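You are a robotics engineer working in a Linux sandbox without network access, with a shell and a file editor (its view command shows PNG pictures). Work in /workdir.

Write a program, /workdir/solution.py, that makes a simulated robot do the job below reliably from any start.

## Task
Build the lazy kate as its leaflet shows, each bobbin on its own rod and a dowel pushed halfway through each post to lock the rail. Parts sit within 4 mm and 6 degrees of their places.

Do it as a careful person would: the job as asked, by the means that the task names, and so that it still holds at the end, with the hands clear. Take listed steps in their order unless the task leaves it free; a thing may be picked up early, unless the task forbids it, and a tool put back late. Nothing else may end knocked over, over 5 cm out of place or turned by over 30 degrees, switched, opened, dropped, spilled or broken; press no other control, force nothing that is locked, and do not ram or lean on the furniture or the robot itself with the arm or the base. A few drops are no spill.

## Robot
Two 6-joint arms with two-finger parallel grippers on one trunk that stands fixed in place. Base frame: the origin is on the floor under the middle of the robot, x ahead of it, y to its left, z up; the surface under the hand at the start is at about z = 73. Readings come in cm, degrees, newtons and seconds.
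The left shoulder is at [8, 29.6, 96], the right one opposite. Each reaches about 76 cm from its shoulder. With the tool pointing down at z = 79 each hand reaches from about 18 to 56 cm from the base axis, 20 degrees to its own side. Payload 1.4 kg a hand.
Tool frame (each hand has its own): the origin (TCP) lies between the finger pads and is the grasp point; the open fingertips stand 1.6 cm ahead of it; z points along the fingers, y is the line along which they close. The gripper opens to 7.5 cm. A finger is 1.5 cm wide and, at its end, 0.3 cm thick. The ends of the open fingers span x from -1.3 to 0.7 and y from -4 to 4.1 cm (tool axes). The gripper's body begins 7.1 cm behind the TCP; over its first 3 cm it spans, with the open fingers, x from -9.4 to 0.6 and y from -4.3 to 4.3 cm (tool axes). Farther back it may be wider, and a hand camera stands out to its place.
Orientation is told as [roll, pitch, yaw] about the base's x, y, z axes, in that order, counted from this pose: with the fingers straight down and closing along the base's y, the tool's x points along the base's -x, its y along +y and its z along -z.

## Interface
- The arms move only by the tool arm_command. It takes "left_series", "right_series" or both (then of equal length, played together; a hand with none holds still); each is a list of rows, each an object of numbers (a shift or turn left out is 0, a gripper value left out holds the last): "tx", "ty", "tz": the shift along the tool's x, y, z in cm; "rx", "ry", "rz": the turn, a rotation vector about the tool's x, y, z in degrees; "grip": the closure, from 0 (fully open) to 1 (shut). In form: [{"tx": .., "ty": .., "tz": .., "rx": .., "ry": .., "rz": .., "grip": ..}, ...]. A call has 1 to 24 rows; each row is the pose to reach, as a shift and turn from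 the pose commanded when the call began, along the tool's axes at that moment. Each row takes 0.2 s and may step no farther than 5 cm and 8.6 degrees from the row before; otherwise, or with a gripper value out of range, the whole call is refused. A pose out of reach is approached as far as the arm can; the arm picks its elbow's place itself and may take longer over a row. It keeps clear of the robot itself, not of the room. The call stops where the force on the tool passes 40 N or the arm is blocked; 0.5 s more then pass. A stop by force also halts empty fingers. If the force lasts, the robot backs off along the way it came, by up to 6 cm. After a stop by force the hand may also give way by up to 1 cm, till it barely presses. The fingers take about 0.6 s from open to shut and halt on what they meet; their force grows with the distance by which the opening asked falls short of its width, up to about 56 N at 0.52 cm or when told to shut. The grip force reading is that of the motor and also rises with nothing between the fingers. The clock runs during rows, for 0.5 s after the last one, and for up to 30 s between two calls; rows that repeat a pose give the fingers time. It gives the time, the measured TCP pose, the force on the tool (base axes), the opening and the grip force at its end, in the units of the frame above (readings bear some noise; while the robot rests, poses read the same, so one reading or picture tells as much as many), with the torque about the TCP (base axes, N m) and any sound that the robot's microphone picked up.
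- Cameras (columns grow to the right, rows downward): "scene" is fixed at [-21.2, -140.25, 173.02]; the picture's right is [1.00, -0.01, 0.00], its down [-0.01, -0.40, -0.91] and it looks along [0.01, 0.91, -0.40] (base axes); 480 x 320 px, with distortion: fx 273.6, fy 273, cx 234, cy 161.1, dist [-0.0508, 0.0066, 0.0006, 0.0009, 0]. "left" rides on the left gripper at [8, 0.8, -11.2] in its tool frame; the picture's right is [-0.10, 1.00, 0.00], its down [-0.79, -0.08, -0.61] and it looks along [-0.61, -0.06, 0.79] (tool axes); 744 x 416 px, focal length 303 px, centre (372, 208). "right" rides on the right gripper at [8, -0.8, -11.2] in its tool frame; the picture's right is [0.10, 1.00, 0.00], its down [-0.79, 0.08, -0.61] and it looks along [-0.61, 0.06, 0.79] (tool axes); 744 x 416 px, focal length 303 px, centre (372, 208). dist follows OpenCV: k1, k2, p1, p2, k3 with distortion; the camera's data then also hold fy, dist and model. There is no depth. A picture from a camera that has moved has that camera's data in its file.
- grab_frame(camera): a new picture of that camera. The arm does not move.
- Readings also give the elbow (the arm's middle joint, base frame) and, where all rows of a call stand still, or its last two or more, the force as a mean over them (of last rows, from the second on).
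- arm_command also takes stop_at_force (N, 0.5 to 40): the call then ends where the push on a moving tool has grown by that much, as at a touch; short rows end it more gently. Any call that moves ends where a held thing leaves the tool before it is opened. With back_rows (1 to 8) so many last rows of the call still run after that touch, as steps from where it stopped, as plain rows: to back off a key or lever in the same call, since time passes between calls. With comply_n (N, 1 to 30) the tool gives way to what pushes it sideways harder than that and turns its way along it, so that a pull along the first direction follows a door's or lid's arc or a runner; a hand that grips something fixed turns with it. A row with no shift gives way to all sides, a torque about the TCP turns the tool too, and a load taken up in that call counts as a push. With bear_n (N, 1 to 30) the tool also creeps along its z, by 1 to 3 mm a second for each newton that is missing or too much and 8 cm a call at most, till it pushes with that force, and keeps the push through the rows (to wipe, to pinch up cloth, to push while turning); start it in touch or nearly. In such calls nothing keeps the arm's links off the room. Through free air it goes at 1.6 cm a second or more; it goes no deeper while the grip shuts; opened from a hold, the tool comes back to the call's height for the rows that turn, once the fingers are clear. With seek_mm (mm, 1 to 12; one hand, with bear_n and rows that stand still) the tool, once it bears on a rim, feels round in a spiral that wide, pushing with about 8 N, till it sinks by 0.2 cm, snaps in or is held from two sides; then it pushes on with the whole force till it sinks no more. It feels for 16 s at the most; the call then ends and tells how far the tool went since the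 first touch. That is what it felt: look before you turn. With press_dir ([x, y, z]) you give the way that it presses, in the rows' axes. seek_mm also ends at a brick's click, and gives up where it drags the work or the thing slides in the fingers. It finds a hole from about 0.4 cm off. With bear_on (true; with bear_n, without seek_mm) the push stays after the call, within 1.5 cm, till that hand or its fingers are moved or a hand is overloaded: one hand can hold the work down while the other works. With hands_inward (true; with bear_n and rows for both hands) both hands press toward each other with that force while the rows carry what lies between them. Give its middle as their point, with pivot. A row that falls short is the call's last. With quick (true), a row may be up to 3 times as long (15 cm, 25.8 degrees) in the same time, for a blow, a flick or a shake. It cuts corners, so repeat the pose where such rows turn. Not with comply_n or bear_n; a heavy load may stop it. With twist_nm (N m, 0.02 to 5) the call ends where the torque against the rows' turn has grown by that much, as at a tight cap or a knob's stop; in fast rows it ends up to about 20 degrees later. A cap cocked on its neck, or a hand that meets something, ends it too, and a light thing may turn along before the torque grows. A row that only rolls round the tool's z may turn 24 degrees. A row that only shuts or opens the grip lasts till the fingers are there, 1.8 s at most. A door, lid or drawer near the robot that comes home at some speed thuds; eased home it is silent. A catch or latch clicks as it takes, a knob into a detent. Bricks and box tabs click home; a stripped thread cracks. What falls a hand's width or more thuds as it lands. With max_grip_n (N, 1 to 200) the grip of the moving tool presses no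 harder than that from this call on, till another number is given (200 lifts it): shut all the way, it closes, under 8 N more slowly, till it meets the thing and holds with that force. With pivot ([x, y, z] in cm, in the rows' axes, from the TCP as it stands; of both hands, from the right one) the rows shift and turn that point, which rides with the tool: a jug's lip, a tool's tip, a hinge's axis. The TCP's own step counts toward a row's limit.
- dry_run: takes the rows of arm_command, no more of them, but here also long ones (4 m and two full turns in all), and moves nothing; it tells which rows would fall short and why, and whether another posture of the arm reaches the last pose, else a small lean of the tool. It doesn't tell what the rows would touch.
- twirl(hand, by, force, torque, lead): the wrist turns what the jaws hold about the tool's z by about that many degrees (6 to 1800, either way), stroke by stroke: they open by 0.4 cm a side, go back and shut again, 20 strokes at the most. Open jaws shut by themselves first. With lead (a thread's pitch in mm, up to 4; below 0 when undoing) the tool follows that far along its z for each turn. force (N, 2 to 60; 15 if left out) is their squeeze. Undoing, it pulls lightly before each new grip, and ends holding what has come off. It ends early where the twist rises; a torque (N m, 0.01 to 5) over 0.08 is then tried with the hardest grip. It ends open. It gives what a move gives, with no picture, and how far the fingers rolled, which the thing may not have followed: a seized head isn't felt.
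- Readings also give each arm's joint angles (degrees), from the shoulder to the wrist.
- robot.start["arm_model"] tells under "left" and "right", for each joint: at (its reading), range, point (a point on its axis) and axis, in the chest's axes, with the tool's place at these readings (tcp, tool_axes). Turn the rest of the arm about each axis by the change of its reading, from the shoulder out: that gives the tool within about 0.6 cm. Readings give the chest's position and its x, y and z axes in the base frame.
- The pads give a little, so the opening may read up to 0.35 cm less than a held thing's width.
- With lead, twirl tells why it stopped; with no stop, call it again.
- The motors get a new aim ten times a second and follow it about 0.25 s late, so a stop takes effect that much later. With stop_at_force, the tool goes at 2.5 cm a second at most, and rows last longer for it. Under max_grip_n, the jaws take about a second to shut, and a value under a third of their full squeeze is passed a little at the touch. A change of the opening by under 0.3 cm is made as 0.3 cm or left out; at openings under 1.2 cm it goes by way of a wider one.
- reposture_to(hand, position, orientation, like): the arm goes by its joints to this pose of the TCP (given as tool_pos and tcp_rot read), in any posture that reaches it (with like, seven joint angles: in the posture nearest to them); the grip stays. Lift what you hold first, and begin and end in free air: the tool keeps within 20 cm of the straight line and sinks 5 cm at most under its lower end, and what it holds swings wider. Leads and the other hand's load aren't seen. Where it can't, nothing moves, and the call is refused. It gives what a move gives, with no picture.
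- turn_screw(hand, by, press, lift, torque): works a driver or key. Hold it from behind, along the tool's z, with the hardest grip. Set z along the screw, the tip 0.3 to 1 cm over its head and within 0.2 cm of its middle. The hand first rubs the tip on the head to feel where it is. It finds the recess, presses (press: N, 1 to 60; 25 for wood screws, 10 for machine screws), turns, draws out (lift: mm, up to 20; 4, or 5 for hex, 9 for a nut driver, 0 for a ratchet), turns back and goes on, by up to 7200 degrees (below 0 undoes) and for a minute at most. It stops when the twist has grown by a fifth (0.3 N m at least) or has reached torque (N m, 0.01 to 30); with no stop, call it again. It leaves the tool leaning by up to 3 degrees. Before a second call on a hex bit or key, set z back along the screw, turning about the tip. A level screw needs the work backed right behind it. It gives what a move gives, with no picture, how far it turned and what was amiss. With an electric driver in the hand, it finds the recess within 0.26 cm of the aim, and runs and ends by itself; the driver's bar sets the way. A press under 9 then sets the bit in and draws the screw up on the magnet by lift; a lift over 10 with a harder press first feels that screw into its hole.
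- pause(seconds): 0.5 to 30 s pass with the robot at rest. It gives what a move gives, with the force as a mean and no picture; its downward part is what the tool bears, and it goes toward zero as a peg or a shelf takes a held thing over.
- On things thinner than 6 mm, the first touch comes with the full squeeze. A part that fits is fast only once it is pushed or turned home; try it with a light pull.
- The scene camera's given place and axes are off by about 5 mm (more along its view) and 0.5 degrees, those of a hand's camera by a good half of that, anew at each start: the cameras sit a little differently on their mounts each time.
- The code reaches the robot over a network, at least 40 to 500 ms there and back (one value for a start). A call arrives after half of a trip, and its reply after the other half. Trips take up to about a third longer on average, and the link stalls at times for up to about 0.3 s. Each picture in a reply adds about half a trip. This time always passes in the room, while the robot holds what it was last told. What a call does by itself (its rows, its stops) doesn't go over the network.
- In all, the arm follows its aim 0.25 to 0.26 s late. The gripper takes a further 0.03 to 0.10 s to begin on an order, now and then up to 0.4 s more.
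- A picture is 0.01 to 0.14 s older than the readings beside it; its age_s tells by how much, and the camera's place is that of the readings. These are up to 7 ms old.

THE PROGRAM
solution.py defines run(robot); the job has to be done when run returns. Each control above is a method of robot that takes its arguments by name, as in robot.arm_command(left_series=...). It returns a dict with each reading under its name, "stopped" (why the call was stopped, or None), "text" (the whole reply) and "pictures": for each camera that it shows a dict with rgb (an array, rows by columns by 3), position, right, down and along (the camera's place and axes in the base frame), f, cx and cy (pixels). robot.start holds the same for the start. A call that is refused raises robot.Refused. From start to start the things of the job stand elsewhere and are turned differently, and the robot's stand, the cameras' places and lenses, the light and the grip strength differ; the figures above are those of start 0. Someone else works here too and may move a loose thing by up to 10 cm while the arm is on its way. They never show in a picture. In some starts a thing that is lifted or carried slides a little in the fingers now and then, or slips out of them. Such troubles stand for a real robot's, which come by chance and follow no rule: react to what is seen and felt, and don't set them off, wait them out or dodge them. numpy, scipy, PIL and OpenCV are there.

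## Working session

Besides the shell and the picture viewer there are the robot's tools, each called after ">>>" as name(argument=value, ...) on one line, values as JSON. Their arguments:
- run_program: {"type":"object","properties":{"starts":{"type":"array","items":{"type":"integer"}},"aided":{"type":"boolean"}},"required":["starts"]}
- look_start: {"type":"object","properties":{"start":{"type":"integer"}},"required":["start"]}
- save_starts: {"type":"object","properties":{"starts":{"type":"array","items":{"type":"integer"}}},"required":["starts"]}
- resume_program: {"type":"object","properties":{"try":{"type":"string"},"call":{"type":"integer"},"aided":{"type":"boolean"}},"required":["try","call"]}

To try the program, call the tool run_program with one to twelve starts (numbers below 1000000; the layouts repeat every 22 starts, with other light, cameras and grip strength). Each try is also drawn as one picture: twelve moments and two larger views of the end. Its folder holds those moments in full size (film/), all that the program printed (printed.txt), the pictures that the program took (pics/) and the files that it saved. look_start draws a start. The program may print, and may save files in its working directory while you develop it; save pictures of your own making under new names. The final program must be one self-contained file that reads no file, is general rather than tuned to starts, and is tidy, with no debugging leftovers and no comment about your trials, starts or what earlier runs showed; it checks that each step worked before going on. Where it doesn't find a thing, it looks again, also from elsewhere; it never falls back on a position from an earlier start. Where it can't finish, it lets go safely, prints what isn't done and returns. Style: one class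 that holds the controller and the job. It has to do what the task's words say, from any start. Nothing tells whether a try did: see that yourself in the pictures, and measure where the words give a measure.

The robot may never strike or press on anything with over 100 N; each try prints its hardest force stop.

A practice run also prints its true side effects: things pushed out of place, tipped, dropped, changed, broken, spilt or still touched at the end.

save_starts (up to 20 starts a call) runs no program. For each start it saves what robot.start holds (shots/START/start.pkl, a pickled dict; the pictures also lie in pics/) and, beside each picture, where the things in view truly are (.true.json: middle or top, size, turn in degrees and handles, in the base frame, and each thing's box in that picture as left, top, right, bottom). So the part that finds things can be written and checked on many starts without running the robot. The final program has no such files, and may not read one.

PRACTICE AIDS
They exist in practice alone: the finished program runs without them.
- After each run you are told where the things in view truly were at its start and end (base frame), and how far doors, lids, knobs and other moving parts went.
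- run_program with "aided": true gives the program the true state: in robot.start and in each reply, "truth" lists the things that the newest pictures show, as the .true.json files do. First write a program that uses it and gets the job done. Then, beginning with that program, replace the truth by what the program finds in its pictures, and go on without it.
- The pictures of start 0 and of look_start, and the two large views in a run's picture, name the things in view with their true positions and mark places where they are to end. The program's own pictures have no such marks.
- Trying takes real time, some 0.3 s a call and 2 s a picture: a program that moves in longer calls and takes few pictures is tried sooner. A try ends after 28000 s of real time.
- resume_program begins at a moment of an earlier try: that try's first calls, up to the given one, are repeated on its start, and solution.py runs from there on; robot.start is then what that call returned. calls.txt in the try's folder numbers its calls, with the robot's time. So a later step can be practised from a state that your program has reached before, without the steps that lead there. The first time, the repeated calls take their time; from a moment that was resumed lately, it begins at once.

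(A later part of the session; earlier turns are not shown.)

```bash
cd /workdir && cat src/a_geom.py src/b_model.py; cat t19.py; cat mkcases.py; cat ed.py; cat mk.py; cat dbg.py
```

```text
"""Builds the lazy kate with two soft arms, guided by their hand cameras.

Lengths are in cm and angles in degrees. Poses are 4 x 4 matrices. The kit's frame has its origin on the mat
under the middle of the base, with x towards the leaflet, y to the left and z up.
"""
from types import SimpleNamespace

import cv2
import numpy as np
from scipy.sparse.csgraph import dijkstra
from scipy.spatial.transform import Rotation

X, Y, Z = np.eye(3)


# ---------------------------------------------------------------- poses

def turn(vector):
    """Rotation matrix of a rotation vector in degrees."""
    return cv2.Rodrigues(np.radians(np.asarray(vector, float)))[0]


def turn_of(matrix):
    """Rotation vector, in degrees, of a rotation matrix or of a pose."""
    return Rotation.from_matrix(matrix[:3, :3]).as_rotvec(degrees=True)


def pose(place=(0, 0, 0), axes=None):
    result = np.eye(4)
    result[:3, 3] = place
    if axes is not None:
        result[:3, :3] = axes
    return result


def inverse(frame):
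    return pose(-frame[:3, :3].T @ frame[:3, 3], frame[:3, :3].T)


def carry(frame, points):
    return np.asarray(points, float) @ frame[:3, :3].T + frame[:3, 3]


def shifted(frame, shift):
    return pose(frame[:3, 3] + shift, frame[:3, :3])


def twisted(frame, twist, centre):
    """The frame after a shift (twist[:3]) and a turn (twist[3:]) about a point."""
    axes = turn(twist[3:])
    return pose(centre + twist[:3] - axes @ centre, axes) @ frame


def twist_between(start, end, centre):
    """The twist about a point that brings one frame to another."""
    motion = end @ inverse(start)
    return np.r_[carry(motion, centre) - centre, turn_of(motion)]


def unit(vectors):
    return vectors / np.maximum(np.linalg.norm(vectors, axis=-1, keepdims=True), 1e-9)


def cross(a, b):
    return a[..., [1, 2, 0]] * b[..., [2, 0, 1]] - a[..., [2, 0, 1]] * b[..., [1, 2, 0]]


def angle_between(a, b):
    return float(np.degrees(np.arccos(np.clip(unit(a) @ unit(b), -1, 1))))


# ---------------------------------------------------------------- the kit's shapes

COLOURS = {
    'mat': (116, 135, 152), 'table': (160, 108, 72), 'pine': (225, 172, 100), 'walnut': (100, 60, 38),
    'leather': (115, 68, 50), 'cherry': (195, 115, 70), 'steel': (130, 112, 96), 'maple': (220, 195, 140),
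    'red': (140, 38, 36), 'yellow': (180, 150, 28), 'blue': (36, 52, 112), 'black': (50, 50, 51),
    'ring': (150, 125, 70), 'paper': (235, 228, 210), 'hole': (60, 42, 26), 'room': (200, 188, 175),
}


def block(colour, centre, size, bevel=0.0, axes=None, edges=True):
    return SimpleNamespace(kind='block', colour=colour, frame=pose(centre, axes), half=np.array(size) / 2,
                           bevel=bevel, edges=edges)


def cylinder(colour, centre, diameter, length, bevel=0.0, axes=None, edges=True):
    solid = block(colour, centre, (diameter, diameter, length), bevel, axes, edges)
    solid.kind = 'cylinder'
    return solid


def hole(centre, size, axes=None):
    """The mouth of a hole in a face: round for one size, else rectangular."""
    half = np.r_[np.broadcast_to(size, 2), 0] / 2
    return SimpleNamespace(kind='slot' if np.ndim(size) else 'bore', colour='hole', frame=pose(centre, axes),
                           half=half, bevel=0.0, edges=True)


def body(name, solids, frame=None):
    return SimpleNamespace(name=name, solids=solids, frame=np.eye(4) if frame is None else frame)


def without(things, unwanted):
    return [thing for thing in things if not any(thing is other for other in unwanted)]


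FLIP = turn((180, 0, 0))
BASE_TOP = 2.4
ROW_X = 1.2
POST_Y = 12.8
ROD_Y = 7.0
CROSS_HOLE = 14.7
GUIDE_HOLE = (-3.7, -3.5)
PEG_HOLE = (-3.5, 10.0)
POST_STANDS = [(0, 26), (0, 35)]
ROD_STANDS = [(10, 24), (10, 30.5), (10, 37)]
WASHER_STANDS = [(-10, 23), (-10, 30.5), (-10, 38)]
DOWEL_STANDS = [(-12.5, -24), (-12.5, -30)]
GUIDE_STAND = (10, -37)
PEG_STAND = (-11, -37)
RAIL_STAND = (-14, 0)

BASE = [block('pine', (0, 0, 1.2), (11.2, 31, 2.4)),
        *[hole((ROW_X, y, BASE_TOP), (1.42, 1.82)) for y in (-POST_Y, POST_Y)],
        *[hole((ROW_X, y, BASE_TOP), 0.78) for y in (-ROD_Y, 0, ROD_Y)],
        hole((*GUIDE_HOLE, BASE_TOP), (0.83, 1.23)), hole((*PEG_HOLE, BASE_TOP), 1.03)]
BOARD = [block('mat', (9, 0, -0.45), (58, 86, 0.9)),
         block('pine', (-6.05, 0, 0.3), (0.7, 18.6, 0.6)),
         *[block('pine', (0, y, 0.3), (6.7, 0.75, 0.6)) for y in (-15.97, 15.97)],
         *[block('pine', (x, y, 1.0), (2.9, 3.3, 2.0)) for x, y in POST_STANDS],
         *[block('pine', (x, y, 1.5), (2.3, 2.3, 3.0)) for x, y in ROD_STANDS],
         block('pine', (*GUIDE_STAND, 0.85), (2.3, 2.7, 1.7)),
         block('pine', (*PEG_STAND, 0.85), (2.5, 2.5, 1.7)), hole((*PEG_STAND, 1.7), 1.1),
         *[block('pine', (x + dx, y, 0.72), (0.8, 1.9, 1.44), edges=False) for x, y in DOWEL_STANDS for dx in (-2, 2)],
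         *[block('pine', (x, y, 0.4), (2.2, 2.2, 0.8), edges=False) for x, y in WASHER_STANDS],
         *[block('pine', (RAIL_STAND[0], y, 0.4), (3.6, 0.8, 0.8), edges=False) for y in (-10, 10)]]
POST = [block('walnut', (0, 0, 0.9), (1.4, 1.8, 1.8)), block('walnut', (0, 0, 7.4), (2.38, 2.78, 11.2), 0.15),
        block('walnut', (0, 0, 14.6), (1.42, 1.8, 3.2), 0.03), block('walnut', (0, 0, 16.3), (1.05, 1.45, 0.2), 0.02),
        *[hole((0.7 * side, 0, CROSS_HOLE), 0.78, turn((0, 90 * side, 0))) for side in (-1, 1)]]
ROD = [cylinder('steel', (0, 0, 7.5), 0.78, 15, 0.2)]
WASHER = [cylinder('leather', (0, 0, 0.25), 4.18, 0.5), hole((0, 0, 0.5), 0.95), hole((0, 0, 0), 0.95, FLIP)]
DOWEL = [cylinder('cherry', (0, 0, 3.2), 0.7, 6.4, 0.1)]
RAIL = [block('pine', (0, 0, 0.6), (3, 30, 1.2)),
        *[hole((0, y, z), size, axes) for z, axes in ((1.2, None), (0, FLIP)) for y, size in
          ((-POST_Y, (1.49, 1.88)), (-ROD_Y, 1.06), (0, 1.06), (ROD_Y, 1.06), (POST_Y, (1.49, 1.88)))]]
GUIDE = [block('maple', (0, 0, 0.75), (0.8, 1.2, 1.5)), block('maple', (0, 0, 4.05), (1.38, 1.8, 5.1), 0.15),
         cylinder('ring', (0, 0, 7.55), 1.8, 0.25, axes=turn((0, 90, 0)), edges=False)]
PEG = [cylinder('black', (0, 0, 0.8), 0.97, 1.6, 0.1), cylinder('black', (0, 0, 2.15), 1.38, 1.3, 0.1),
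       cylinder('black', (0, 0, 3.7), 2.18, 2.0, 0.3)]


def bobbin_shape(colour):
    return [cylinder('maple', (0, 0, 0.25), 5.58, 0.5), cylinder(colour, (0, 0, 5), 4.82, 9, 0.5),
            cylinder('maple', (0, 0, 9.75), 5.58, 0.5), hole((0, 0, 10), 0.85), hole((0, 0, 0), 0.85, FLIP)]


TABLE = [block('table', (18.5, 0, -2.4), (79, 126, 3), edges=False), block('room', (0, 75, 30), (120, 20, 80), edges=False)]
LEAFLET = [block('paper', (28.1, 0, 13.25), (0.6, 42, 32.6), axes=turn((0, 35.6, 0)), edges=False)]
TRUNK = [block('black', (1, 0, 70), (26, 92, 40)), block('black', (-2, 0, 120), (10, 10, 70)),
         *[cylinder('black', (7, y, 94), 10.4, 12) for y in (-30, 30)]]
KIT_GUESS = (44, 3, 73.9)
LOOSE_HEIGHT = 11.0


# hold tracker harness: t19.py stride [name regex] [part 0/1]
__name__='x'
exec(open('/workdir/show2.py').read())
import re,copy
from collections import defaultdict
cases=pickle.load(open('cases.pkl','rb')); stride=int(sys.argv[1]); rx=sys.argv[2] if len(sys.argv)>2 else ''
half=int(sys.argv[3]) if len(sys.argv)>3 else None
LOG=[]
LazyKate.note=lambda s,*a:LOG.append(a)
cache={}
def setup(c):
    if c['run'] not in cache: cache[c['run']]=rv(c['run'])
    d,S,P=cache[c['run']]; k=restore(Dummy(),f"{d}/ck_{c['ck']}.pkl"); k.unknown=[]
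    vs=[get_view(S,P,n) for n in c['ns']]; set_state(k,vs[-1][1]); views=[]
    for v,s in vs:
        a=k.left if s['side']=='left' else k.right; put(a,s['tool']); a.gap=s['gap']; a.bend=a.bend@inverse(a.tool)@s['tool']; locate(a); v.arm=a; views.append(v)
    arm=views[0].arm; p=k.parts[c['idx']]; arm.part=p; p.found=True; arm.width=arm.gap+0.1; set_hold(arm,p.frame,0.1,1.5)
    return k,arm,p,views
def dist(p,A,B):
    pts=np.array([(0,0,0),(0,0,p.length)]) if p.name!='rail' else np.array([(0,-14,0),(0,14,0)])
    return np.linalg.norm(carry(A,pts)-carry(B,pts),axis=1).max()
def trial(k,arm,p,views,frame):
    keep=copy.deepcopy({a:b for a,b in vars(arm).items() if a not in('part','linkage')}); f0=p.frame
    set_hold(arm,frame,0.1,1.5); LOG.clear(); k.track_held(arm,views); r=p.frame; sl=[l for l in LOG if l[0]=='SLID']
    vars(arm).update(keep); p.frame=f0; return r,sl
if os.environ.get('LIB') is None:
  rng=np.random.default_rng(1); stat=defaultdict(lambda:np.zeros(4)); t0=time.process_time(); cnt=defaultdict(int); tot=0
  for c in cases:
    if not re.search(rx,c['name']+str(len(c['ns']))) or (c['err'] or 0)>0.3 or (c['run'],c['name']) in (('023_start1','rail'),('023_start3','post'),('023_start6','post')): continue
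    key=(c['name'].split()[-1],len(c['ns'])); cnt[key]+=1
    N=sum(1 for x in cases if (x['name'].split()[-1],len(x['ns']))==key); every=max(1,N//stride)
    if cnt[key]%every: continue
    tot+=1; seeds=rng.uniform(size=4)
    if half is not None and tot%2!=half: continue
    k,arm,p,views=setup(c); f0=p.frame
    ref,sl=trial(k,arm,p,views,f0); jump=dist(p,ref,f0)>0.7
    if jump: print('JUMP',c['run'],c['ns'],c['name'],sl,'was slid' if c['slid'] else '')
    y=arm.tool[:3,1]; down=unit(-Z+y*y[2]); size=0.5+2.1*seeds[0] if p.name not in('washer','rail','dowel','peg') else 0.3+0.5*seeds[0]
    tw=np.r_[down*size,y*(seeds[1]-0.5)*16]
    base=f0 if jump else ref
    r,sl=trial(k,arm,p,views,twisted(base,-tw,arm.tool[:3,3])); bad=dist(p,r,base)>0.5
    if bad: print('MISS',c['run'],c['ns'],c['name'],'slide %.1f %.0f'%(size,(seeds[1]-0.5)*16),'left %.1f'%dist(p,r,base),[(s[1],s[2:]) for s in sl])
    stat[key]+=(1,jump,bad,0)
  for key,v in stat.items(): print(key,v[:3])
  print('cpu',time.process_time()-t0)
# collects held-part cases from runs -> cases.pkl
__name__='x'
exec(open('/workdir/show2.py').read())
import re
cases=[]
for d in sorted(sum((glob.glob(f'/workdir/runs/{r}_*') for r in sys.argv[1:]),[])):
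    if not os.path.exists(d+'/states.pkl'): continue
    run=os.path.basename(d); _,S,P=rv(run); byn={s['n']:s for s in S}
    L=open(d+'/notes.txt').read().split('\n'); cks=sorted(int(f.split('_')[-1][:-4]) for f in glob.glob(d+'/ck_*.pkl'))
    parts=restore(Dummy(),f'{d}/ck_{cks[0]}.pkl').parts; names=[p.name for p in parts]
    for i,l in enumerate(L):
        m=re.match(r'\[(\d+)\] held own (.*?) (True|False|None)',l)
        if not m: continue
        n=int(m[1]); two='witness' in L[i+1]; slid='SLID' in L[i-1]
        idx=[c for c in cks if c<=n]; ck=idx[-1]; idx=len(idx)-1
        if idx>15 or names[idx]!=m[2]: continue
        err=true=None
        if two:
            o=next((x for x in L[i:i+9] if 'OFF' in x),''); mm=re.search(r'OFF.*?est \[(.*?)\] true \[(.*?)\]',o)
            if mm: true=np.array(mm[2].split(),float); err=np.linalg.norm(np.array(mm[1].split(),float)-true)
        s=byn[n-1 if two else n]; hold=inverse(s['tool'])@s['parts'][idx][0]; p=parts[idx]
        G=(p.twins[:,None]@p.grips.poses).reshape(-1,4,4); D=hold@G
        g=G[np.argmin(np.linalg.norm((D-np.eye(4))*(3,3,3,1),axis=(1,2)))]
        cases.append(dict(run=run,ns=[n-1,n] if two else [n],idx=idx,ck=ck,slid=slid,err=err,true=true,name=m[2],grip=g,off=twist_between(inverse(g),hold,np.zeros(3))))
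pickle.dump(cases,open('cases.pkl','wb'))
from collections import Counter
print(Counter((c['name'],len(c['ns'])) for c in cases))
for nm in ('post','rod','washer','bobbin','rail','dowel','peg','guide'):
    a=np.array([c['off'] for c in cases if nm in c['name'] and len(c['ns'])==2]); print(nm,len(a),'med',np.median(a,0),'p68',np.percentile(abs(a),68,0),'p95',np.percentile(abs(a),95,0),'p99',np.percentile(abs(a),99,0))
import re
def sub(f,a,b,n=1):
    f='/workdir/src/'+f+'.py'; s=open(f).read(); assert s.count(a)>=1,(f,a); open(f,'w').write(s.replace(a,b,n))
def redef(f,name,new):
    """replace a whole function or method"""
    f='/workdir/src/'+f+'.py'; s=open(f).read()
    m=re.search(r'^( *)def '+name+r'\(.*?\n(?=\n*(?:\1[^ \n]|[^ \n]|\Z))',s,re.S|re.M); assert m,name
    open(f,'w').write(s[:m.start()]+new.strip('\n')+'\n'+s[m.end():] if new else s[:m.start()]+s[m.end():].lstrip('\n'))
import glob,sys
src=''.join(open(f).read() for f in sorted(glob.glob('/workdir/src/[a-y]_*.py')))
out=src+'\n'+open('/workdir/dbg.py').read()+'\n'+''.join(open(f).read() for f in sys.argv[1:])
compile(out,'s','exec')
open('/workdir/solution.py','w').write(out)
import pickle, time, traceback, os, zlib
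np.set_printoptions(precision=2, suppress=True, linewidth=250, legacy='1.25')
class Rec:
    def __init__(s, robot): s.r=robot; s.start=robot.start; s.Refused=robot.Refused; s.n=0; s.truth=robot.start.get('truth'); s.pics=0; s.states=[]; s.t=0
    def __getattr__(s, name):
        f=getattr(s.r,name)
        def g(**kw):
            rep=f(**kw); s.n+=1; s.t=rep.get('time',s.t)
            if name=='grab_frame': s.pics+=1
            if rep.get('truth'): s.truth=rep['truth']
            return rep
        return g
OUT=open('notes.txt','w')
def _fmt(a):
    if isinstance(a,dict): return ' '.join(f'{k}={v:.2f}' for k,v in a.items())
    return a
def _note(self,*a): print(f'[{self.robot.n}]',*map(_fmt,a),file=OUT,flush=True)
def _trace(self,arm,rows,options,r):
    s=arm.side
    extra=[l for l in r['text'].split('\n') if l.strip() and not any(l.startswith(k) for k in ('time','left_','right_','chest','truth','  ','left joints','right joints'))]
    self.note(f"t={r['time']} {s} n={len(rows)} {({a:b for a,b in options.items() if a!='press_dir'} or '')} tool={arm.tool[:3,3]} F={r[s+'_wrist_force']} gap={arm.gap}",*(['STOP',r['stopped']] if r['stopped'] else []), ' | '.join(extra)[:400])
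def _truth(self,part):
    T=self.robot.truth
    if not T: return ''
    T=T['things'] if isinstance(T,dict) else T
    c=inverse(self.left.foot)[:3,3]; K=np.array([41.5 if c[0]<44 else 46.5,round((c[1]-3)/5)*5+3,73.9])
    key={'base':'kate base','rod':'steel','post':'post','rail':'top rail','peg':'tension peg'}.get(part.name,part.name.split()[0]+(' plying' if 'bobbin' in part.name else ''))
    m=carry(part.frame,part.middle); L=[(np.array(t['centre'])-K,t['tilt']) for t in T if key in t['name'] and not (part.name=='rail' and 0)]
    if not L: return 'est %s'%m
    p,tl=min(L,key=lambda e:np.linalg.norm(e[0]-m)); return f'est {m} true {p} tilt {tl}'
def _save(self,part):
    r=self.robot; self.robot=None; name=f'ck_{r.n}.pkl'
    pickle.dump(dict(vars(self)),open(name,'wb')); self.robot=r; return f'{name} t={r.t} cpu={time.process_time():.0f}'
_look=LazyKate.look
def _look2(self,arm):
    v=_look(self,arm); r=self.robot
    if hasattr(r,'states'): r.states.append(dict(n=r.n,pic=r.pics,side=arm.side,frame=v.frame,hidden=zlib.compress(np.packbits(v.hidden).tobytes()),parts=[(p.frame,p.found) for p in self.parts],base=self.base.frame,tool=arm.tool,gap=arm.gap))
    return v
LazyKate.note=_note; LazyKate.trace=_trace; LazyKate.truth=_truth; LazyKate.save=_save; LazyKate.look=_look2
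def restore(robot,path):
    k=LazyKate.__new__(LazyKate); vars(k).update(pickle.load(open(path,'rb'))); k.robot=robot
    k.table.solids=TABLE; k.board.solids=BOARD; k.base.solids=BASE; k.leaflet.solids=LEAFLET
    k.base.doubt=IN_FENCE; k.base.lean=0.0
    for a in k.arms: a.barred=getattr(a,'barred',[])
    fresh=[p for s in list_steps(k.base) for p in s]
    for p,f in zip(k.parts,fresh): vars(p).update(KINDS[p.name]); p.seat=f.seat; [setattr(p,a,b) for a,b in vars(f).items() if not hasattr(p,a)]
    return k
def main(robot): LazyKate(robot).build()
def run(robot):
    rec=Rec(robot); t0=time.time(); c0=time.process_time()
    try: main(rec)
    except Exception: traceback.print_exc(file=OUT); print(traceback.format_exc()[-900:])
    pickle.dump(rec.states,open('states.pkl','wb'))
    print('calls',rec.n,'real',round(time.time()-t0),'cpu',round(time.process_time()-c0))
```

```bash
cd /workdir && cat t29.py; python t29.py 024 025 026 2>&1 | cut -c1-220 | head -70; sed -n 1,120p src/d_arm.py
```

```text
import re,glob,numpy as np,sys
for f in sorted(sum((glob.glob(f'runs/{r}_*/notes.txt') for r in sys.argv[1:]),[])):
    L=open(f).read().split('\n'); step=''
    for i,l in enumerate(L):
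        m=re.search(r'STEP (\w+)',l)
        if m: step=m[1]
        m=re.search(r'SLID \[(.*?)\] (\S+) (\S+)',l)
        if not m: continue
        v=np.array(m[1].split(),float)
        o=next((x for x in L[i:i+40] if 'OFF' in x),''); mm=re.search(r'height=(\S+).*?est \[(.*?)\] true \[(.*?)\]',o)
        if not mm: continue
        e=np.array(mm[2].split(),float)-np.array(mm[3].split(),float)
        if np.linalg.norm(e)>0.33 or abs(v[1])>0.1 or (step in('yellow','red','blue','guide','peg','rail','washer') and np.linalg.norm(v[:3])>0.5): print(f[5:-10],step,l[:70],'h',mm[1],'err',e.round(2))
024_start1 rod [161] SLID [ 0.34  0.01  0.21 -0.05 -0.15  0.04] 28 34 h 2.05 err [ 0.01 -0.03 -0.34]
024_start11 rod [146] SLID [ 1.26 -0.01  1.56 -0.35 -0.06  0.21] 35 43 h 0.54 err [-0.04 -0.03 -1.96]
024_start14 rod [118] SLID [ 2.5   0.04  1.29  0.29  1.   -0.15] 14 22 h -3.12 err [-0.22  0.28 -3.12]
024_start14 rod [122] SLID [-0.32 -0.06  0.56 -0.05  6.79  0.17] 50 60 h 7.38 err [-0.24  0.2  -3.02]
024_start14 rod [128] SLID [ 0.76 -0.04  0.4  -0.03  0.31  0.05] 59 65 h 1.59 err [ 0.02 -0.08 -3.81]
024_start14 rod [167] SLID [ 1.95 -0.01  2.01  0.15  0.48 -0.14] 4 10 h -2.83 err [-0.13  0.09 -2.84]
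024_start14 rod [179] SLID [  0.31  -0.08   0.4   -0.86 -17.8   -0.35] 0 6 h 0.92 err [-0.06 -0.08  0.91]
024_start14 rod [182] SLID [ 0.2   0.05 -0.74 -1.66  7.95 -1.35] 3 10 h 0.92 err [-0.06 -0.08  0.91]
024_start14 rod [194] SLID [ 0.01  0.01 -0.4   0.78  9.34  0.42] 6 12 h 0.98 err [ 0.01 -0.09  1.07]
024_start14 rod [232] SLID [ 0.59  0.02  0.54  0.05  0.04 -0.06] 22 31 h 0.07 err [-0.05 -0.02 -0.83]
024_start15 rod [105] SLID [ 0.46  0.02  0.31  0.05  0.02 -0.02] 26 33 h 1.76 err [ 0.07 -0.02 -0.65]
024_start16 post [72] SLID [ 0.21  0.03  0.46 -0.27  1.12 -0.43] 60 70 h 1.81 err [ 0.02 -0.02 -0.69]
024_start16 rod [111] SLID [ 1.71  0.05  1.01 -0.02  1.42  0.14] 20 28 h -1.69 err [-0.28  0.14 -1.99]
024_start17 rod [103] SLID [ 0.33 -0.02  0.23 -0.14 -0.33  0.08] 10 15 h 0.37 err [-0.05 -0.01 -0.43]
024_start17 washer [233] SLID [-0.09 -0.    0.19  0.13 -1.18 -0.04] 2 10 h 5.12 err [ 0.23 -0.15 -0.33]
024_start4 blue [348] SLID [-0.04  0.12  0.06  0.48  0.74 -0.01] 39 46 h 0.36 err [-0.02 -0.06 -0.05]
024_start7 post [68] SLID [ 0.26 -0.01  0.48 -0.07  0.59 -0.22] 64 73 h 1.84 err [ 0.05  0.04 -0.56]
024_start8 washer [225] SLID [-0.36  0.01  0.32 -0.15 -0.79 -0.29] 17 24 h 16.19 err [ 0.44  0.03 -0.17]
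024_start9 post [74] SLID [ 0.24 -0.    0.51 -0.04  1.09  0.33] 54 65 h 1.72 err [-0.1  -0.01 -0.69]
025_start10 rod [139] SLID [ 1.29  0.01  1.53 -0.16  1.11  0.13] 17 23 h -1.06 err [-0.24  0.19 -2.06]
025_start11 rod [172] SLID [ 2.29  0.01  1.59  0.15  1.2  -0.15] 17 22 h -2.87 err [-0.32 -0.06 -2.87]
025_start11 yellow [289] SLID [ 0.68 -0.02  0.77 -1.43 -2.17  0.93] 15 54 h 15.56 err [-0.04  0.15  0.06]
025_start19 rod [108] SLID [ 1.54 -0.02  1.28  0.03  0.33 -0.04] 23 31 h -1.15 err [ 0.01  0.04 -2.08]
025_start2 post [71] SLID [ 0.19 -0.02  0.59  1.32  0.7   2.2 ] 44 60 h 1.75 err [ 0.02 -0.02 -0.55]
025_start2 post [74] SLID [ 0.01 -0.02  0.03 -0.81  1.09 -0.87] 39 57 h 2.23 err [-0.03  0.04 -0.57]
025_start2 rod [138] SLID [ 2.77  0.03  1.59  0.23  1.42 -0.18] 18 25 h -3.29 err [-0.22  0.28 -3.3 ]
025_start20 rod [133] SLID [-0.    0.02 -0.09 -1.04  8.57 -1.16] 16 36 h 1.76 err [-0.03 -0.02  0.36]
025_start20 rod [166] SLID [-0.28 -0.06  0.4   0.54  7.21  1.07] 22 30 h 1.69 err [ 0.52 -0.03  0.  ]
025_start20 washer [222] SLID [-0.38 -0.07  0.45  0.2  -0.33  0.97] 19 23 h 15.65 err [ 0.68 -0.16 -0.22]
025_start21 post [78] SLID [ 0.27  0.08  0.42 -1.44  1.58 -2.35] 53 68 h 1.15 err [-0.04 -0.01 -0.66]
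025_start21 rod [191] SLID [ 1.55 -0.01  1.26  0.01  0.48 -0.04] 28 34 h -1.12 err [-0.02 -0.05 -2.02]
025_start6 post [79] SLID [ 0.32  0.04  0.51 -0.6   0.44 -0.62] 53 61 h -0.64 err [-0.07  0.03 -0.64]
025_start6 rod [103] SLID [-0.07 -0.   -0.22  0.16 -1.87  0.2 ] 39 47 h 2.21 err [-0.04 -0.05 -0.39]
026_start23 rod [110] SLID [ 0.24 -0.01  0.23 -0.1   0.53  0.11] 33 42 h 2.21 err [-0.05 -0.08 -0.5 ]
026_start23 rod [159] SLID [ 1.34 -0.04  1.48  0.01  0.24 -0.06] 21 26 h -1.16 err [ 0.03 -0.06 -1.95]
026_start26 guide [608] SLID [ 0.38 -0.   -0.47 -0.96 -5.95 -0.34] 13 20 h 5.25 err [-0.23  0.04 -0.02]
026_start26 guide [620] SLID [1.43 0.05 1.36 0.08 0.2  0.15] -6 1 h -1.86 err [-0.26  0.02 -1.93]
026_start27 rod [140] SLID [ 2.15 -0.    1.78  0.05  0.14 -0.07] 37 43 h -0.53 err [-0.07  0.01 -2.72]
026_start30 post [70] SLID [0.23 0.   0.42 0.11 0.43 0.13] 60 69 h 1.73 err [ 0.02  0.04 -0.57]
026_start35 rod [174] SLID [ 0.03 -0.   -0.18  0.19  5.68  0.28] 33 44 h 1.80 err [-0.15 -0.07  0.3 ]
026_start39 post [31] SLID [ 0.1   0.01  0.62 -1.49  2.23 -0.8 ] 40 49 h 6.27 err [ 0.07  0.04 -0.74]
026_start39 post [77] SLID [ 0.29 -0.04  0.55  0.69  0.42  1.23] 52 62 h 1.64 err [ 0.02  0.03 -0.66]
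026_start39 rod [151] SLID [ 0.46 -0.    0.53 -0.26  0.84  0.19] 38 44 h 1.92 err [-0.04 -0.03 -0.68]
026_start39 rod [157] SLID [-0.25 -0.02 -0.22  0.26 11.8   0.26] 17 40 h 1.22 err [-0.07  0.06 -0.49]
026_start39 rod [177] SLID [ 0.18 -0.01  0.2  -0.18 10.11  0.35] 8 24 h 0.38 err [-0.14 -0.02 -0.32]
026_start42 rod [167] SLID [ 1.57  0.02  1.16  0.19  0.04 -0.67] 17 24 h -2.14 err [-0.15  0.03 -2.14]
026_start44 rod [99] SLID [ 0.05 -0.19 -0.12 -0.95 -0.36  0.48] 44 51 h 7.55 err [ 0.01 -0.22 -0.05]
026_start44 rod [102] SLID [-0.11 -0.12 -0.37 -2.07 -2.81  0.63] 33 41 h 3.74 err [-0.29 -0.28  0.04]
026_start44 rod [111] SLID [ 2.25  0.12  1.59 -0.73  2.96  1.02] 22 29 h -1.32 err [-0.39 -0.25 -2.72]
# ---------------------------------------------------------------- the arms

TOOL_DOWN = np.diag([-1.0, 1.0, -1.0])
FULL_GAP = 7.5
TAKING_PLAY, LEAVING_PLAY = 1.8, 0.8
JOINT_LEVERS = np.array([0.8, 0.8, 0.6, 0.35, 0.3, 0.2])

# A finger's outline from its own camera, as (x, y beyond the pad, z) in the tool frame.
FINGER_BACK = np.array([(0.6, 0.31, 1.55), (0.6, 0.455, 0.8), (0.6, 0.6, -0.11), (0.6, 0.745, -0.9),
                        (0.6, 0.985, -1.65), (0.6, 1.265, -2.3), (0.6, 1.5, -2.95), (0.6, 1.745, -3.45)])
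FINGER_PAD = np.array([(0.5, 0.05, 1.6), (-0.45, 0.05, 1.6), (-0.9, 0.055, 1.16), (-1.27, 0.06, 0.77),
                       (-1.6, 0.05, 0.33), (-1.96, 0.065, -0.04), (-2.33, 0.08, -0.4)])
FINGER_ROOT = np.array([(0.6, 2.7, -5.2), (0.6, 2.9, -7), (-9.4, 2.9, -7), (-9.4, 0, -6), (-5, 0, -3.4), (0.6, 0, -7)])
# Balls (x, y, z, radius) that cover one finger and the rest of the hand.
FINGER_BALLS = np.array([(x, radius, z, radius) for z, radius, xs in [
    (1.38, 0.22, (0.4, 0.0, -0.4)), (0.6, 0.27, (0.35, -0.4, -1.1)), (-0.5, 0.38, (0.25, -0.9, -2.0)),
    (-1.9, 0.58, (0.05, -1.5, -3.0)), (-3.5, 0.9, (-0.25, -2.3, -4.3)), (-5.6, 1.35, (-0.7, -3.2, -5.7, -8.1))]
    for x in xs])
HAND_BALLS = np.array([(x, y, -8.2, 1.6) for x in (-0.9, -3.3, -5.7, -8.0) for y in (-3.4, -1.1, 1.1, 3.4)]
                      + [(-4.4, 0, -11.5, 3.2), (-4.4, 0, -14.5, 3.2), (-4.4, 0, -17.5, 3.5), (-8.0, 0, -11, 1.8),
                         (0.5, 0, -12.7, 1.0), (3, 0, -12.6, 1.1), (5.5, 0, -12.4, 1.3), (8.6, 0, -12.1, 2.6)])


def tool_axes(tilt, heading, roll=0.0):
    """Axes of a tool that leans forward from pointing down, towards a heading, rolled about its own z."""
    return turn((0, 0, heading)) @ turn((0, -tilt, 0)) @ TOOL_DOWN @ turn((0, 0, roll))


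def spin(axis, angles):
    """Rotation matrices about one of the three axes."""
    cosine, sine = np.cos(np.radians(angles)), np.sin(np.radians(angles))
    result = np.zeros(np.shape(angles) + (3, 3))
    first, second = (axis + 1) % 3, (axis + 2) % 3
    result[..., axis, axis] = 1
    result[..., first, first] = result[..., second, second] = cosine
    result[..., second, first], result[..., first, second] = sine, -sine
    return result


def make_linkage(model, chest):
    """The arm's links in its reference posture: upper arm up, forearm ahead, tool down. Joints count from there."""
    joints, reference = [0, 1, 3, 4, 5, 6], np.array([0, 0, 90, 90, 90, 0])
    points = np.vstack([np.array(model['point'])[joints], model['tcp']]) + chest
    axes = unit(np.array(model['axis'], float)[joints])
    for k, change in enumerate(reference - np.array(model['at'])[joints]):
        motion = twisted(np.eye(4), np.r_[0, 0, 0, axes[k] * change], points[k])
        points[k:], axes[k:] = carry(motion, points[k:]), axes[k:] @ motion[:3, :3].T
    points[4, :2] = points[5, :2]
    limits = (np.array(model['range'])[joints] - reference[:, None]) * np.sign(axes.sum(1))[:, None]
    return SimpleNamespace(foot=points[0], links=np.diff(points[[0, 1, 2, 3, 4, 6]], axis=0), limits=np.sort(limits))


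def forward(linkage, joints):
    """Tool poses for joint angles (any number by 6), with a point on each joint's axis and the axes."""
    joints = np.asarray(joints, float)
    frames = [spin(2, joints[..., 0])]
    for k, axis in enumerate((1, 1, 1, 0, 2)):
        frames.append(frames[-1] @ spin(axis, joints[..., k + 1]))
    points = [np.broadcast_to(linkage.foot, joints.shape[:-1] + (3,))]
    for k, link in zip((0, 1, 2, 3, 5), linkage.links):
        points.append(points[-1] + frames[k] @ link)
    tool = np.zeros(joints.shape[:-1] + (4, 4))
    tool[..., :3, :3], tool[..., :3, 3], tool[..., 3, 3] = frames[5] @ TOOL_DOWN, points[5], 1
    axes = [frame[..., axis] for frame, axis in zip(frames, (2, 1, 1, 1, 0, 2))]
    return tool, np.stack(points[:5] + points[4:5], -2), np.stack(axes, -2)


def backward(linkage, tools):
    """Joint angles, elbow up, for tool poses. Out of reach, the arm comes out stretched."""
    axes = tools[..., :3, :3] @ TOOL_DOWN
    wrist = tools[..., :3, 3] - axes @ linkage.links[4] - linkage.foot
    swing = np.degrees(np.arctan2(wrist[..., 1], wrist[..., 0]))
    local = spin(2, -swing) @ axes
    pitch = np.arctan2(local[..., 0, 2], local[..., 2, 2])
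    side = -np.arcsin(np.clip(local[..., 1, 2], -1, 1))
    roll = np.arctan2(local[..., 1, 0], local[..., 1, 1])
    offset, upper, fore, drop = linkage.links[:4, 2] + 1j * linkage.links[:4, 0]
    span = wrist[..., 2] + 1j * np.hypot(wrist[..., 0], wrist[..., 1]) - offset - drop * np.exp(1j * pitch)
    bend = np.arccos(np.clip((abs(span) ** 2 - abs(upper) ** 2 - abs(fore) ** 2) / (2 * abs(upper * fore)), -1, 1))
    elbow = bend - np.angle(fore / upper)
    shoulder = np.angle(span / (upper + fore * np.exp(1j * elbow)))
    rest = np.degrees(np.stack([shoulder, elbow, pitch - shoulder - elbow, side, roll], -1))
    return np.concatenate([swing[..., None], rest], -1)


def joint_room(linkage, joints):
    """Degrees left before the nearest joint limit or a nearly stretched elbow."""
    stretched = -np.degrees(np.arctan2(linkage.links[2, 0], linkage.links[2, 2]))
    room = np.minimum(joints - linkage.limits[:, 0], linkage.limits[:, 1] - joints)
    room[..., 2] = np.minimum(room[..., 2], joints[..., 2] - stretched - 16)
    room[..., 4] -= 10
    return room.min(-1)


def sag_torques(points, axes):
    """Roughly the torque that the arm's own weight puts on each joint, in N m."""
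    centres = np.array([(points[1] + points[2]) / 2, (points[2] + points[3]) / 2, points[4], points[4] - 6 * axes[5]])
    weights = np.array([15, 10, 4.5, 9]) * (np.array([1, 2, 3, 5]) >= np.arange(6)[:, None])
    moments = (cross(centres - points[:, None], -Z) * weights[..., None]).sum(1) / 100
    return (moments * axes).sum(1)


def hand_balls(gap):
    """Balls that cover a hand, for one gap between its fingers or for each of many."""
    finger = FINGER_BALLS + np.asarray(gap)[..., None, None] * (0, 0.5, 0, 0)
    rest = np.broadcast_to(HAND_BALLS, finger.shape[:-2] + HAND_BALLS.shape)
    return np.concatenate([finger, finger * (1, -1, 1, 1), rest], -2)


def shape_balls(solids):
    """Balls that roughly fill a shape."""
    balls = []
    for solid in solids:
        if solid.colour == 'hole':
            continue
        radius = min(solid.half.min(), 1.2)
        counts = np.ceil((solid.half - radius) / max(radius, 0.5) - 0.05).astype(int) + 1
        spans = [np.linspace(radius - half, half - radius, count) for half, count in zip(solid.half, counts)]
        grid = np.stack(np.meshgrid(*spans), -1).reshape(-1, 3)
        if solid.kind == 'cylinder':
```

```bash
cd /workdir && sed -n 120,290p src/d_arm.py; cat t16.py; cat t30.py
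```

```text
        if solid.kind == 'cylinder':
            rim = np.abs(grid[:, :2]).max(1) > solid.half[0] - radius - 1e-6
            grid = grid[rim]
            grid[:, :2] = unit(grid[:, :2]) * (solid.half[0] - radius)
        balls.append(np.column_stack([carry(solid.frame, grid), np.full(len(grid), radius)]))
    return np.vstack(balls)


def place_balls(frames, balls):
    """Balls carried by each of some poses."""
    centres = balls[..., :3] @ np.swapaxes(frames[..., :3, :3], -1, -2) + frames[..., None, :3, 3]
    return np.concatenate([centres, np.broadcast_to(balls[..., 3:], centres.shape[:-1] + (1,))], -1)


def link_balls(points):
    """Balls along the upper arm, the forearm and the wrist, from the joints' points."""
    steps = [(1, 0.6, 4.5), (1, 0.8, 4.5), (1, 1.0, 5.5), (2, 0.2, 5.0), (2, 0.4, 4.0), (2, 0.6, 4.0), (2, 0.8, 4.0),
             (2, 1.0, 4.8), (3, 0.6, 5.0), (3, 1.0, 5.8)]
    centres = np.stack([points[..., k, :] * (1 - share) + points[..., k + 1, :] * share for k, share, _ in steps], -2)
    radii = np.broadcast_to(np.array(steps)[:, 2:], centres.shape[:-1] + (1,))
    return np.concatenate([centres, radii], -1)


def clearance(balls, bodies, horizon=6.0):
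    """For each set of balls, its least distance from some bodies, up to a horizon."""
    flat = balls.reshape(-1, 4)
    least = np.full(len(flat), horizon)
    low, high = (flat[:, :3] - flat[:, 3:] - horizon).T.copy(), (flat[:, :3] + flat[:, 3:] + horizon).T.copy()
    for thing in bodies:
        for solid in thing.solids:
            if solid.colour == 'hole':
                continue
            frame = thing.frame @ solid.frame
            extent = np.abs(frame[:3, :3]) @ solid.half
            near = np.flatnonzero(low[2] < frame[2, 3] + extent[2])
            for axis in (1, 0):
                near = near[(low[axis, near] < frame[axis, 3] + extent[axis])
                            & (high[axis, near] > frame[axis, 3] - extent[axis])]
            if not len(near):
                continue
            local = np.abs((flat[near, :3] - frame[:3, 3]) @ frame[:3, :3])
            if solid.kind == 'cylinder':
                local[:, 0] = local[:, 1] = np.hypot(local[:, 0], local[:, 1])
            beyond = (local - solid.half)[:, int(solid.kind == 'cylinder'):]
            distance = np.linalg.norm(np.maximum(beyond, 0), axis=1) + np.minimum(beyond.max(1), 0)
            least[near] = np.minimum(least[near], distance - flat[near, 3])
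    return least.reshape(balls.shape[:-1]).min(-1)


def ball_clearance(balls, others):
    """For each set of balls, its least distance from one other set."""
    squares = (balls[..., :3] ** 2).sum(-1)[..., None] + (others[:, :3] ** 2).sum(-1) - 2 * balls[..., :3] @ others[:, :3].T
    return (np.sqrt(np.maximum(squares, 0)) - balls[..., 3:] - others[:, 3]).min((-1, -2))


def lowest(balls):
    return (balls[..., 2] - balls[..., 3]).min(-1)


def cheapest_path(nodes, risks, risk, known):
    """The cheapest path through some postures from the first to the second, or None, and its greatest risk.

    The risks along a step are only worked out once it lies on a promising path, and are kept in known.
    Steps that pass near a place where another one was blocked become less promising.
    """
    places = nodes * JOINT_LEVERS
    lengths = np.linalg.norm(places[:, None] - places, axis=-1) + 1e-6
    hopes, costs = lengths + 5 + np.maximum(risks[:, None], risks), np.full(lengths.shape, np.nan)

    def search(graph):
        totals, before = dijkstra(graph, indices=1, return_predecessors=True)
        path = [0]
        while np.isfinite(totals[0]) and path[-1] != 1:
            path.append(before[path[-1]])
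        return path if len(path) > 1 else None

    def check(a, b):
        if (a, b) not in known:
            known[a, b] = risk(np.linspace(nodes[a], nodes[b], int(lengths[a, b] / 1.2) + 4))
        costs[a, b] = costs[b, a] = lengths[a, b] + 5 + known[a, b].max()
        blocked = np.linspace(places[a], places[b], len(known[a, b]))[known[a, b] > 40]
        if len(blocked):
            squares = ((places - blocked[len(blocked) // 2]) ** 2).sum(1)
            along = (squares[:, None] - squares + lengths ** 2) / (2 * lengths)
            nearest = np.clip(along, 0, lengths)
            hopes[:] += 30 * np.exp(-(squares[:, None] - nearest * (2 * along - nearest)) / 25)

    for step in list(known):
        check(*step)
    for _ in range(80):
        path = search(np.where(np.isnan(costs), hopes, costs)) or []
        open_steps = [step for step in zip(path, path[1:]) if np.isnan(costs[step])]
        if not open_steps:
            break
        for step in open_steps:
            check(*step)
    path = search(np.where(np.isnan(costs), np.inf, costs))
    return path, (costs - lengths - 5)[path[:-1], path[1:]].max() if path else np.inf


def stirring(count, radius, way):
    """Shifts that circle round a way, out to a radius and back to the middle."""
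    steps = np.arange(count)
    radii = radius * np.minimum(np.minimum(0.4 + 1.2 * steps / count, 1), (count - 1 - steps) / 3)
    first = unit(cross(way, Y if abs(way[1]) < 0.7 else X))
    angles = np.radians(45 * steps)[:, None]
    return radii[:, None] * (np.cos(angles) * first + np.sin(angles) * cross(way, first))


def hide_balls(view, balls):
    """Marks what some balls cover in a view as hidden."""
    mask = view.hidden.astype(np.uint8)
    for (pixel, depth), radius in zip(zip(*project(view, balls[:, :3])), balls[:, 3]):
        if depth > radius and np.abs(pixel).max() < 2000:
            cv2.circle(mask, tuple(pixel.astype(int)), int((radius + 0.3) * view.focal / depth), 1, -1)
    view.hidden = mask > 0


def hide_fingers(view, tool, gap):
    """Marks what a hand's own fingers cover in its view as hidden."""
    mask = np.zeros(view.hidden.shape, np.uint8)
    pieces = [np.array([(x, y, z) for x in (-9.4, 0.7) for y in (-6.5, 6.5) for z in (-6.1, -9)])]
    for sign in (-1, 1):
        for corners in (np.vstack([FINGER_BACK[:4], FINGER_PAD]), np.vstack([FINGER_BACK[3:], FINGER_PAD[-1:], FINGER_ROOT])):
            pieces.append((corners + (0, gap / 2, 0)) * (1, sign, 1))
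    for corners in pieces:
        cv2.fillConvexPoly(mask, cv2.convexHull(project(view, carry(tool, corners))[0].round().astype(np.int32)), 1)
    view.hidden = cv2.dilate(mask, np.ones((7, 7), np.uint8)) > 0


def finger_edges(view, gap):
    """The fingers' edges, for a view whose pose is given in the tool frame."""
    points, normals = [], []
    for sign in (-1, 1):
        for line, outward in ((FINGER_BACK, 1), (FINGER_PAD, -1)):
            line = (line + (0, gap / 2, 0)) * (1, sign, 1)
            for start, end in zip(line[:-1], line[1:]):
                across = unit(np.subtract(*project(view, np.array([end, start]))[0]))[::-1] * (1, -1)
                points += [start + (end - start) * share for share in (0.15, 0.38, 0.62, 0.85)]
                normals += [across * np.sign(across[0] * sign * outward)] * 4
        tip = np.array([(0.6, sign * (gap / 2 + y), 1.6) for y in (0.12, 0.15, 0.18, 0.21, 0.24)])
        points, normals = points + list(tip), normals + [np.array([0.0, -1.0])] * len(tip)
    count = len(points)
    return SimpleNamespace(points=np.array(points), normal=np.array(normals), kind=np.zeros(count, int),
                           contrast=np.tile([-1.0, 0, 0], (count, 1)), strength=np.full(count, 0.4))


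def fit_mount(views, gaps, nominal):
    """Where a camera truly sits in its tool's frame, from the fingers in its pictures. None if they don't show."""
    views = [SimpleNamespace(**{**vars(view), 'frame': nominal, 'hidden': np.zeros_like(view.hidden)}) for view in views]
    best = (0.45, None)
    for depth in (-0.7, 0.0, 0.7):
        mount = nominal @ pose((0, 0, depth))
        views[0].frame = mount
        shift = best_shift(views[0], finger_edges(views[0], gaps[0]), 30)
        mount = mount @ pose(np.r_[-shift * (14.5 - depth) / views[0].focal, 0])
        for width in (8, 5, 3, 2, 2):
            for view in views:
                view.frame = mount
            sightings = [(view, finger_edges(view, gap)) for view, gap in zip(views, gaps)]
            twist, _, agree = fit_twist(sightings, mount[:3, 3], -twist_between(nominal, mount, mount[:3, 3]),
                                        spread_of(0.5, 0.15), width)
            mount = inverse(twisted(np.eye(4), twist, mount[:3, 3])) @ mount
        best = max(best, (share_found(sightings, agree)[0], mount), key=lambda pair: pair[0])
    return best[1]


# kinematic dry run of the whole job: no vision, arms follow exactly
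exec(open('/workdir/offlib.py').read())
class K(LazyKate):
    def play(s,arm,postures,rest=1,**o):
        s.rows+=len(postures); s.calls+=1
        J=np.array(postures); sl=joint_room(arm.linkage,J).min()
        if sl<0: s.log.append(f'LIMIT {arm.side} {sl:.0f} {s.cur.name}')
        put(arm,tool_at(arm,postures[-1]))
    def command(s,arm,rows,**o):
        if 'grip' in rows[0]:
            g=(1-rows[0]['grip'])*7.5; arm.gap=g if g>0.01 else s.w
    def look(s,arm): s.looks+=1; arm.view=SimpleNamespace(arm=arm,frame=arm.tool@arm.camera); return arm.view
    def audit(s,*a): pass
    def track_held(s,*a): return True
    def sight(s,*a): return True
    def sight_hosts(s,part,views,steady=False):
        for h in part.hosts: h.doubt=spread_of((0.01,0.01,0.01),0.01) if len(views)>2 else h.spread
    def sight_seated(s,part,views): part.doubt=spread_of(.01,.01); return SimpleNamespace(share=1,count=100)
    def take(s,part,plan): s.w=plan.width; return LazyKate.take(s,part,plan)
    def note(s,*a):
        if a[0]=="STEP": s.cur=s.nxt or s.cur
        if a[0]=="PLAN" and ("bobbin" in a[1] or "washer" in a[1]) and not any(x.part for x in s.arms): s.log.append(f"{a[1][:3]} z{a[5][2]:.1f} t{np.degrees(np.arccos(-a[7][2])):.0f} d{a[9]}")
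        if a[0]=='TROUBLE' or (a[0]=='route' and (a[2]>30 or a[3]>45)): s.log.append(f'{s.cur.name} {a}')
    def save(s,p): s.nxt=p
    def truth(s,p): return ''
for n in map(int,sys.argv[1:]):
    k=layout(n); k.__class__=K; k.rows=k.calls=k.looks=0; k.log=[]; t0=time.process_time(); k.cur=k.parts[0]
    for a in k.arms: k.park(a)
    k.build(); print(n,'rows',k.rows,'calls',k.calls,'looks',k.looks,'cpu %.0f'%(time.process_time()-t0),*k.log,sep=' | ')
exec(open('/workdir/offlib.py').read())
d='/workdir/runs/026_start31'; S=pickle.load(open(d+'/states.pkl','rb'))
k=load_ck(d); s=next(s for s in S if s['n']==624); s0=next(s for s in S if s['n']==622); set_state(k,s0)
p=k.parts[15]; p.found=True; print(p.frame, [ (q.name,carry(q.frame,q.middle)) for q in k.parts if not q.seated])
for lee in (0,.2,.45,.6):
    for a in k.arms:
        g=loosened(p.grips,lee); r=k.rate_start(a,p,g); t=k.rate_seat(a,p,g)
        print(lee,a.side,np.isfinite(r).sum(),np.isfinite(t).sum(),(np.isfinite(r).any(1)&np.isfinite(t).any((0,2))).sum())
```

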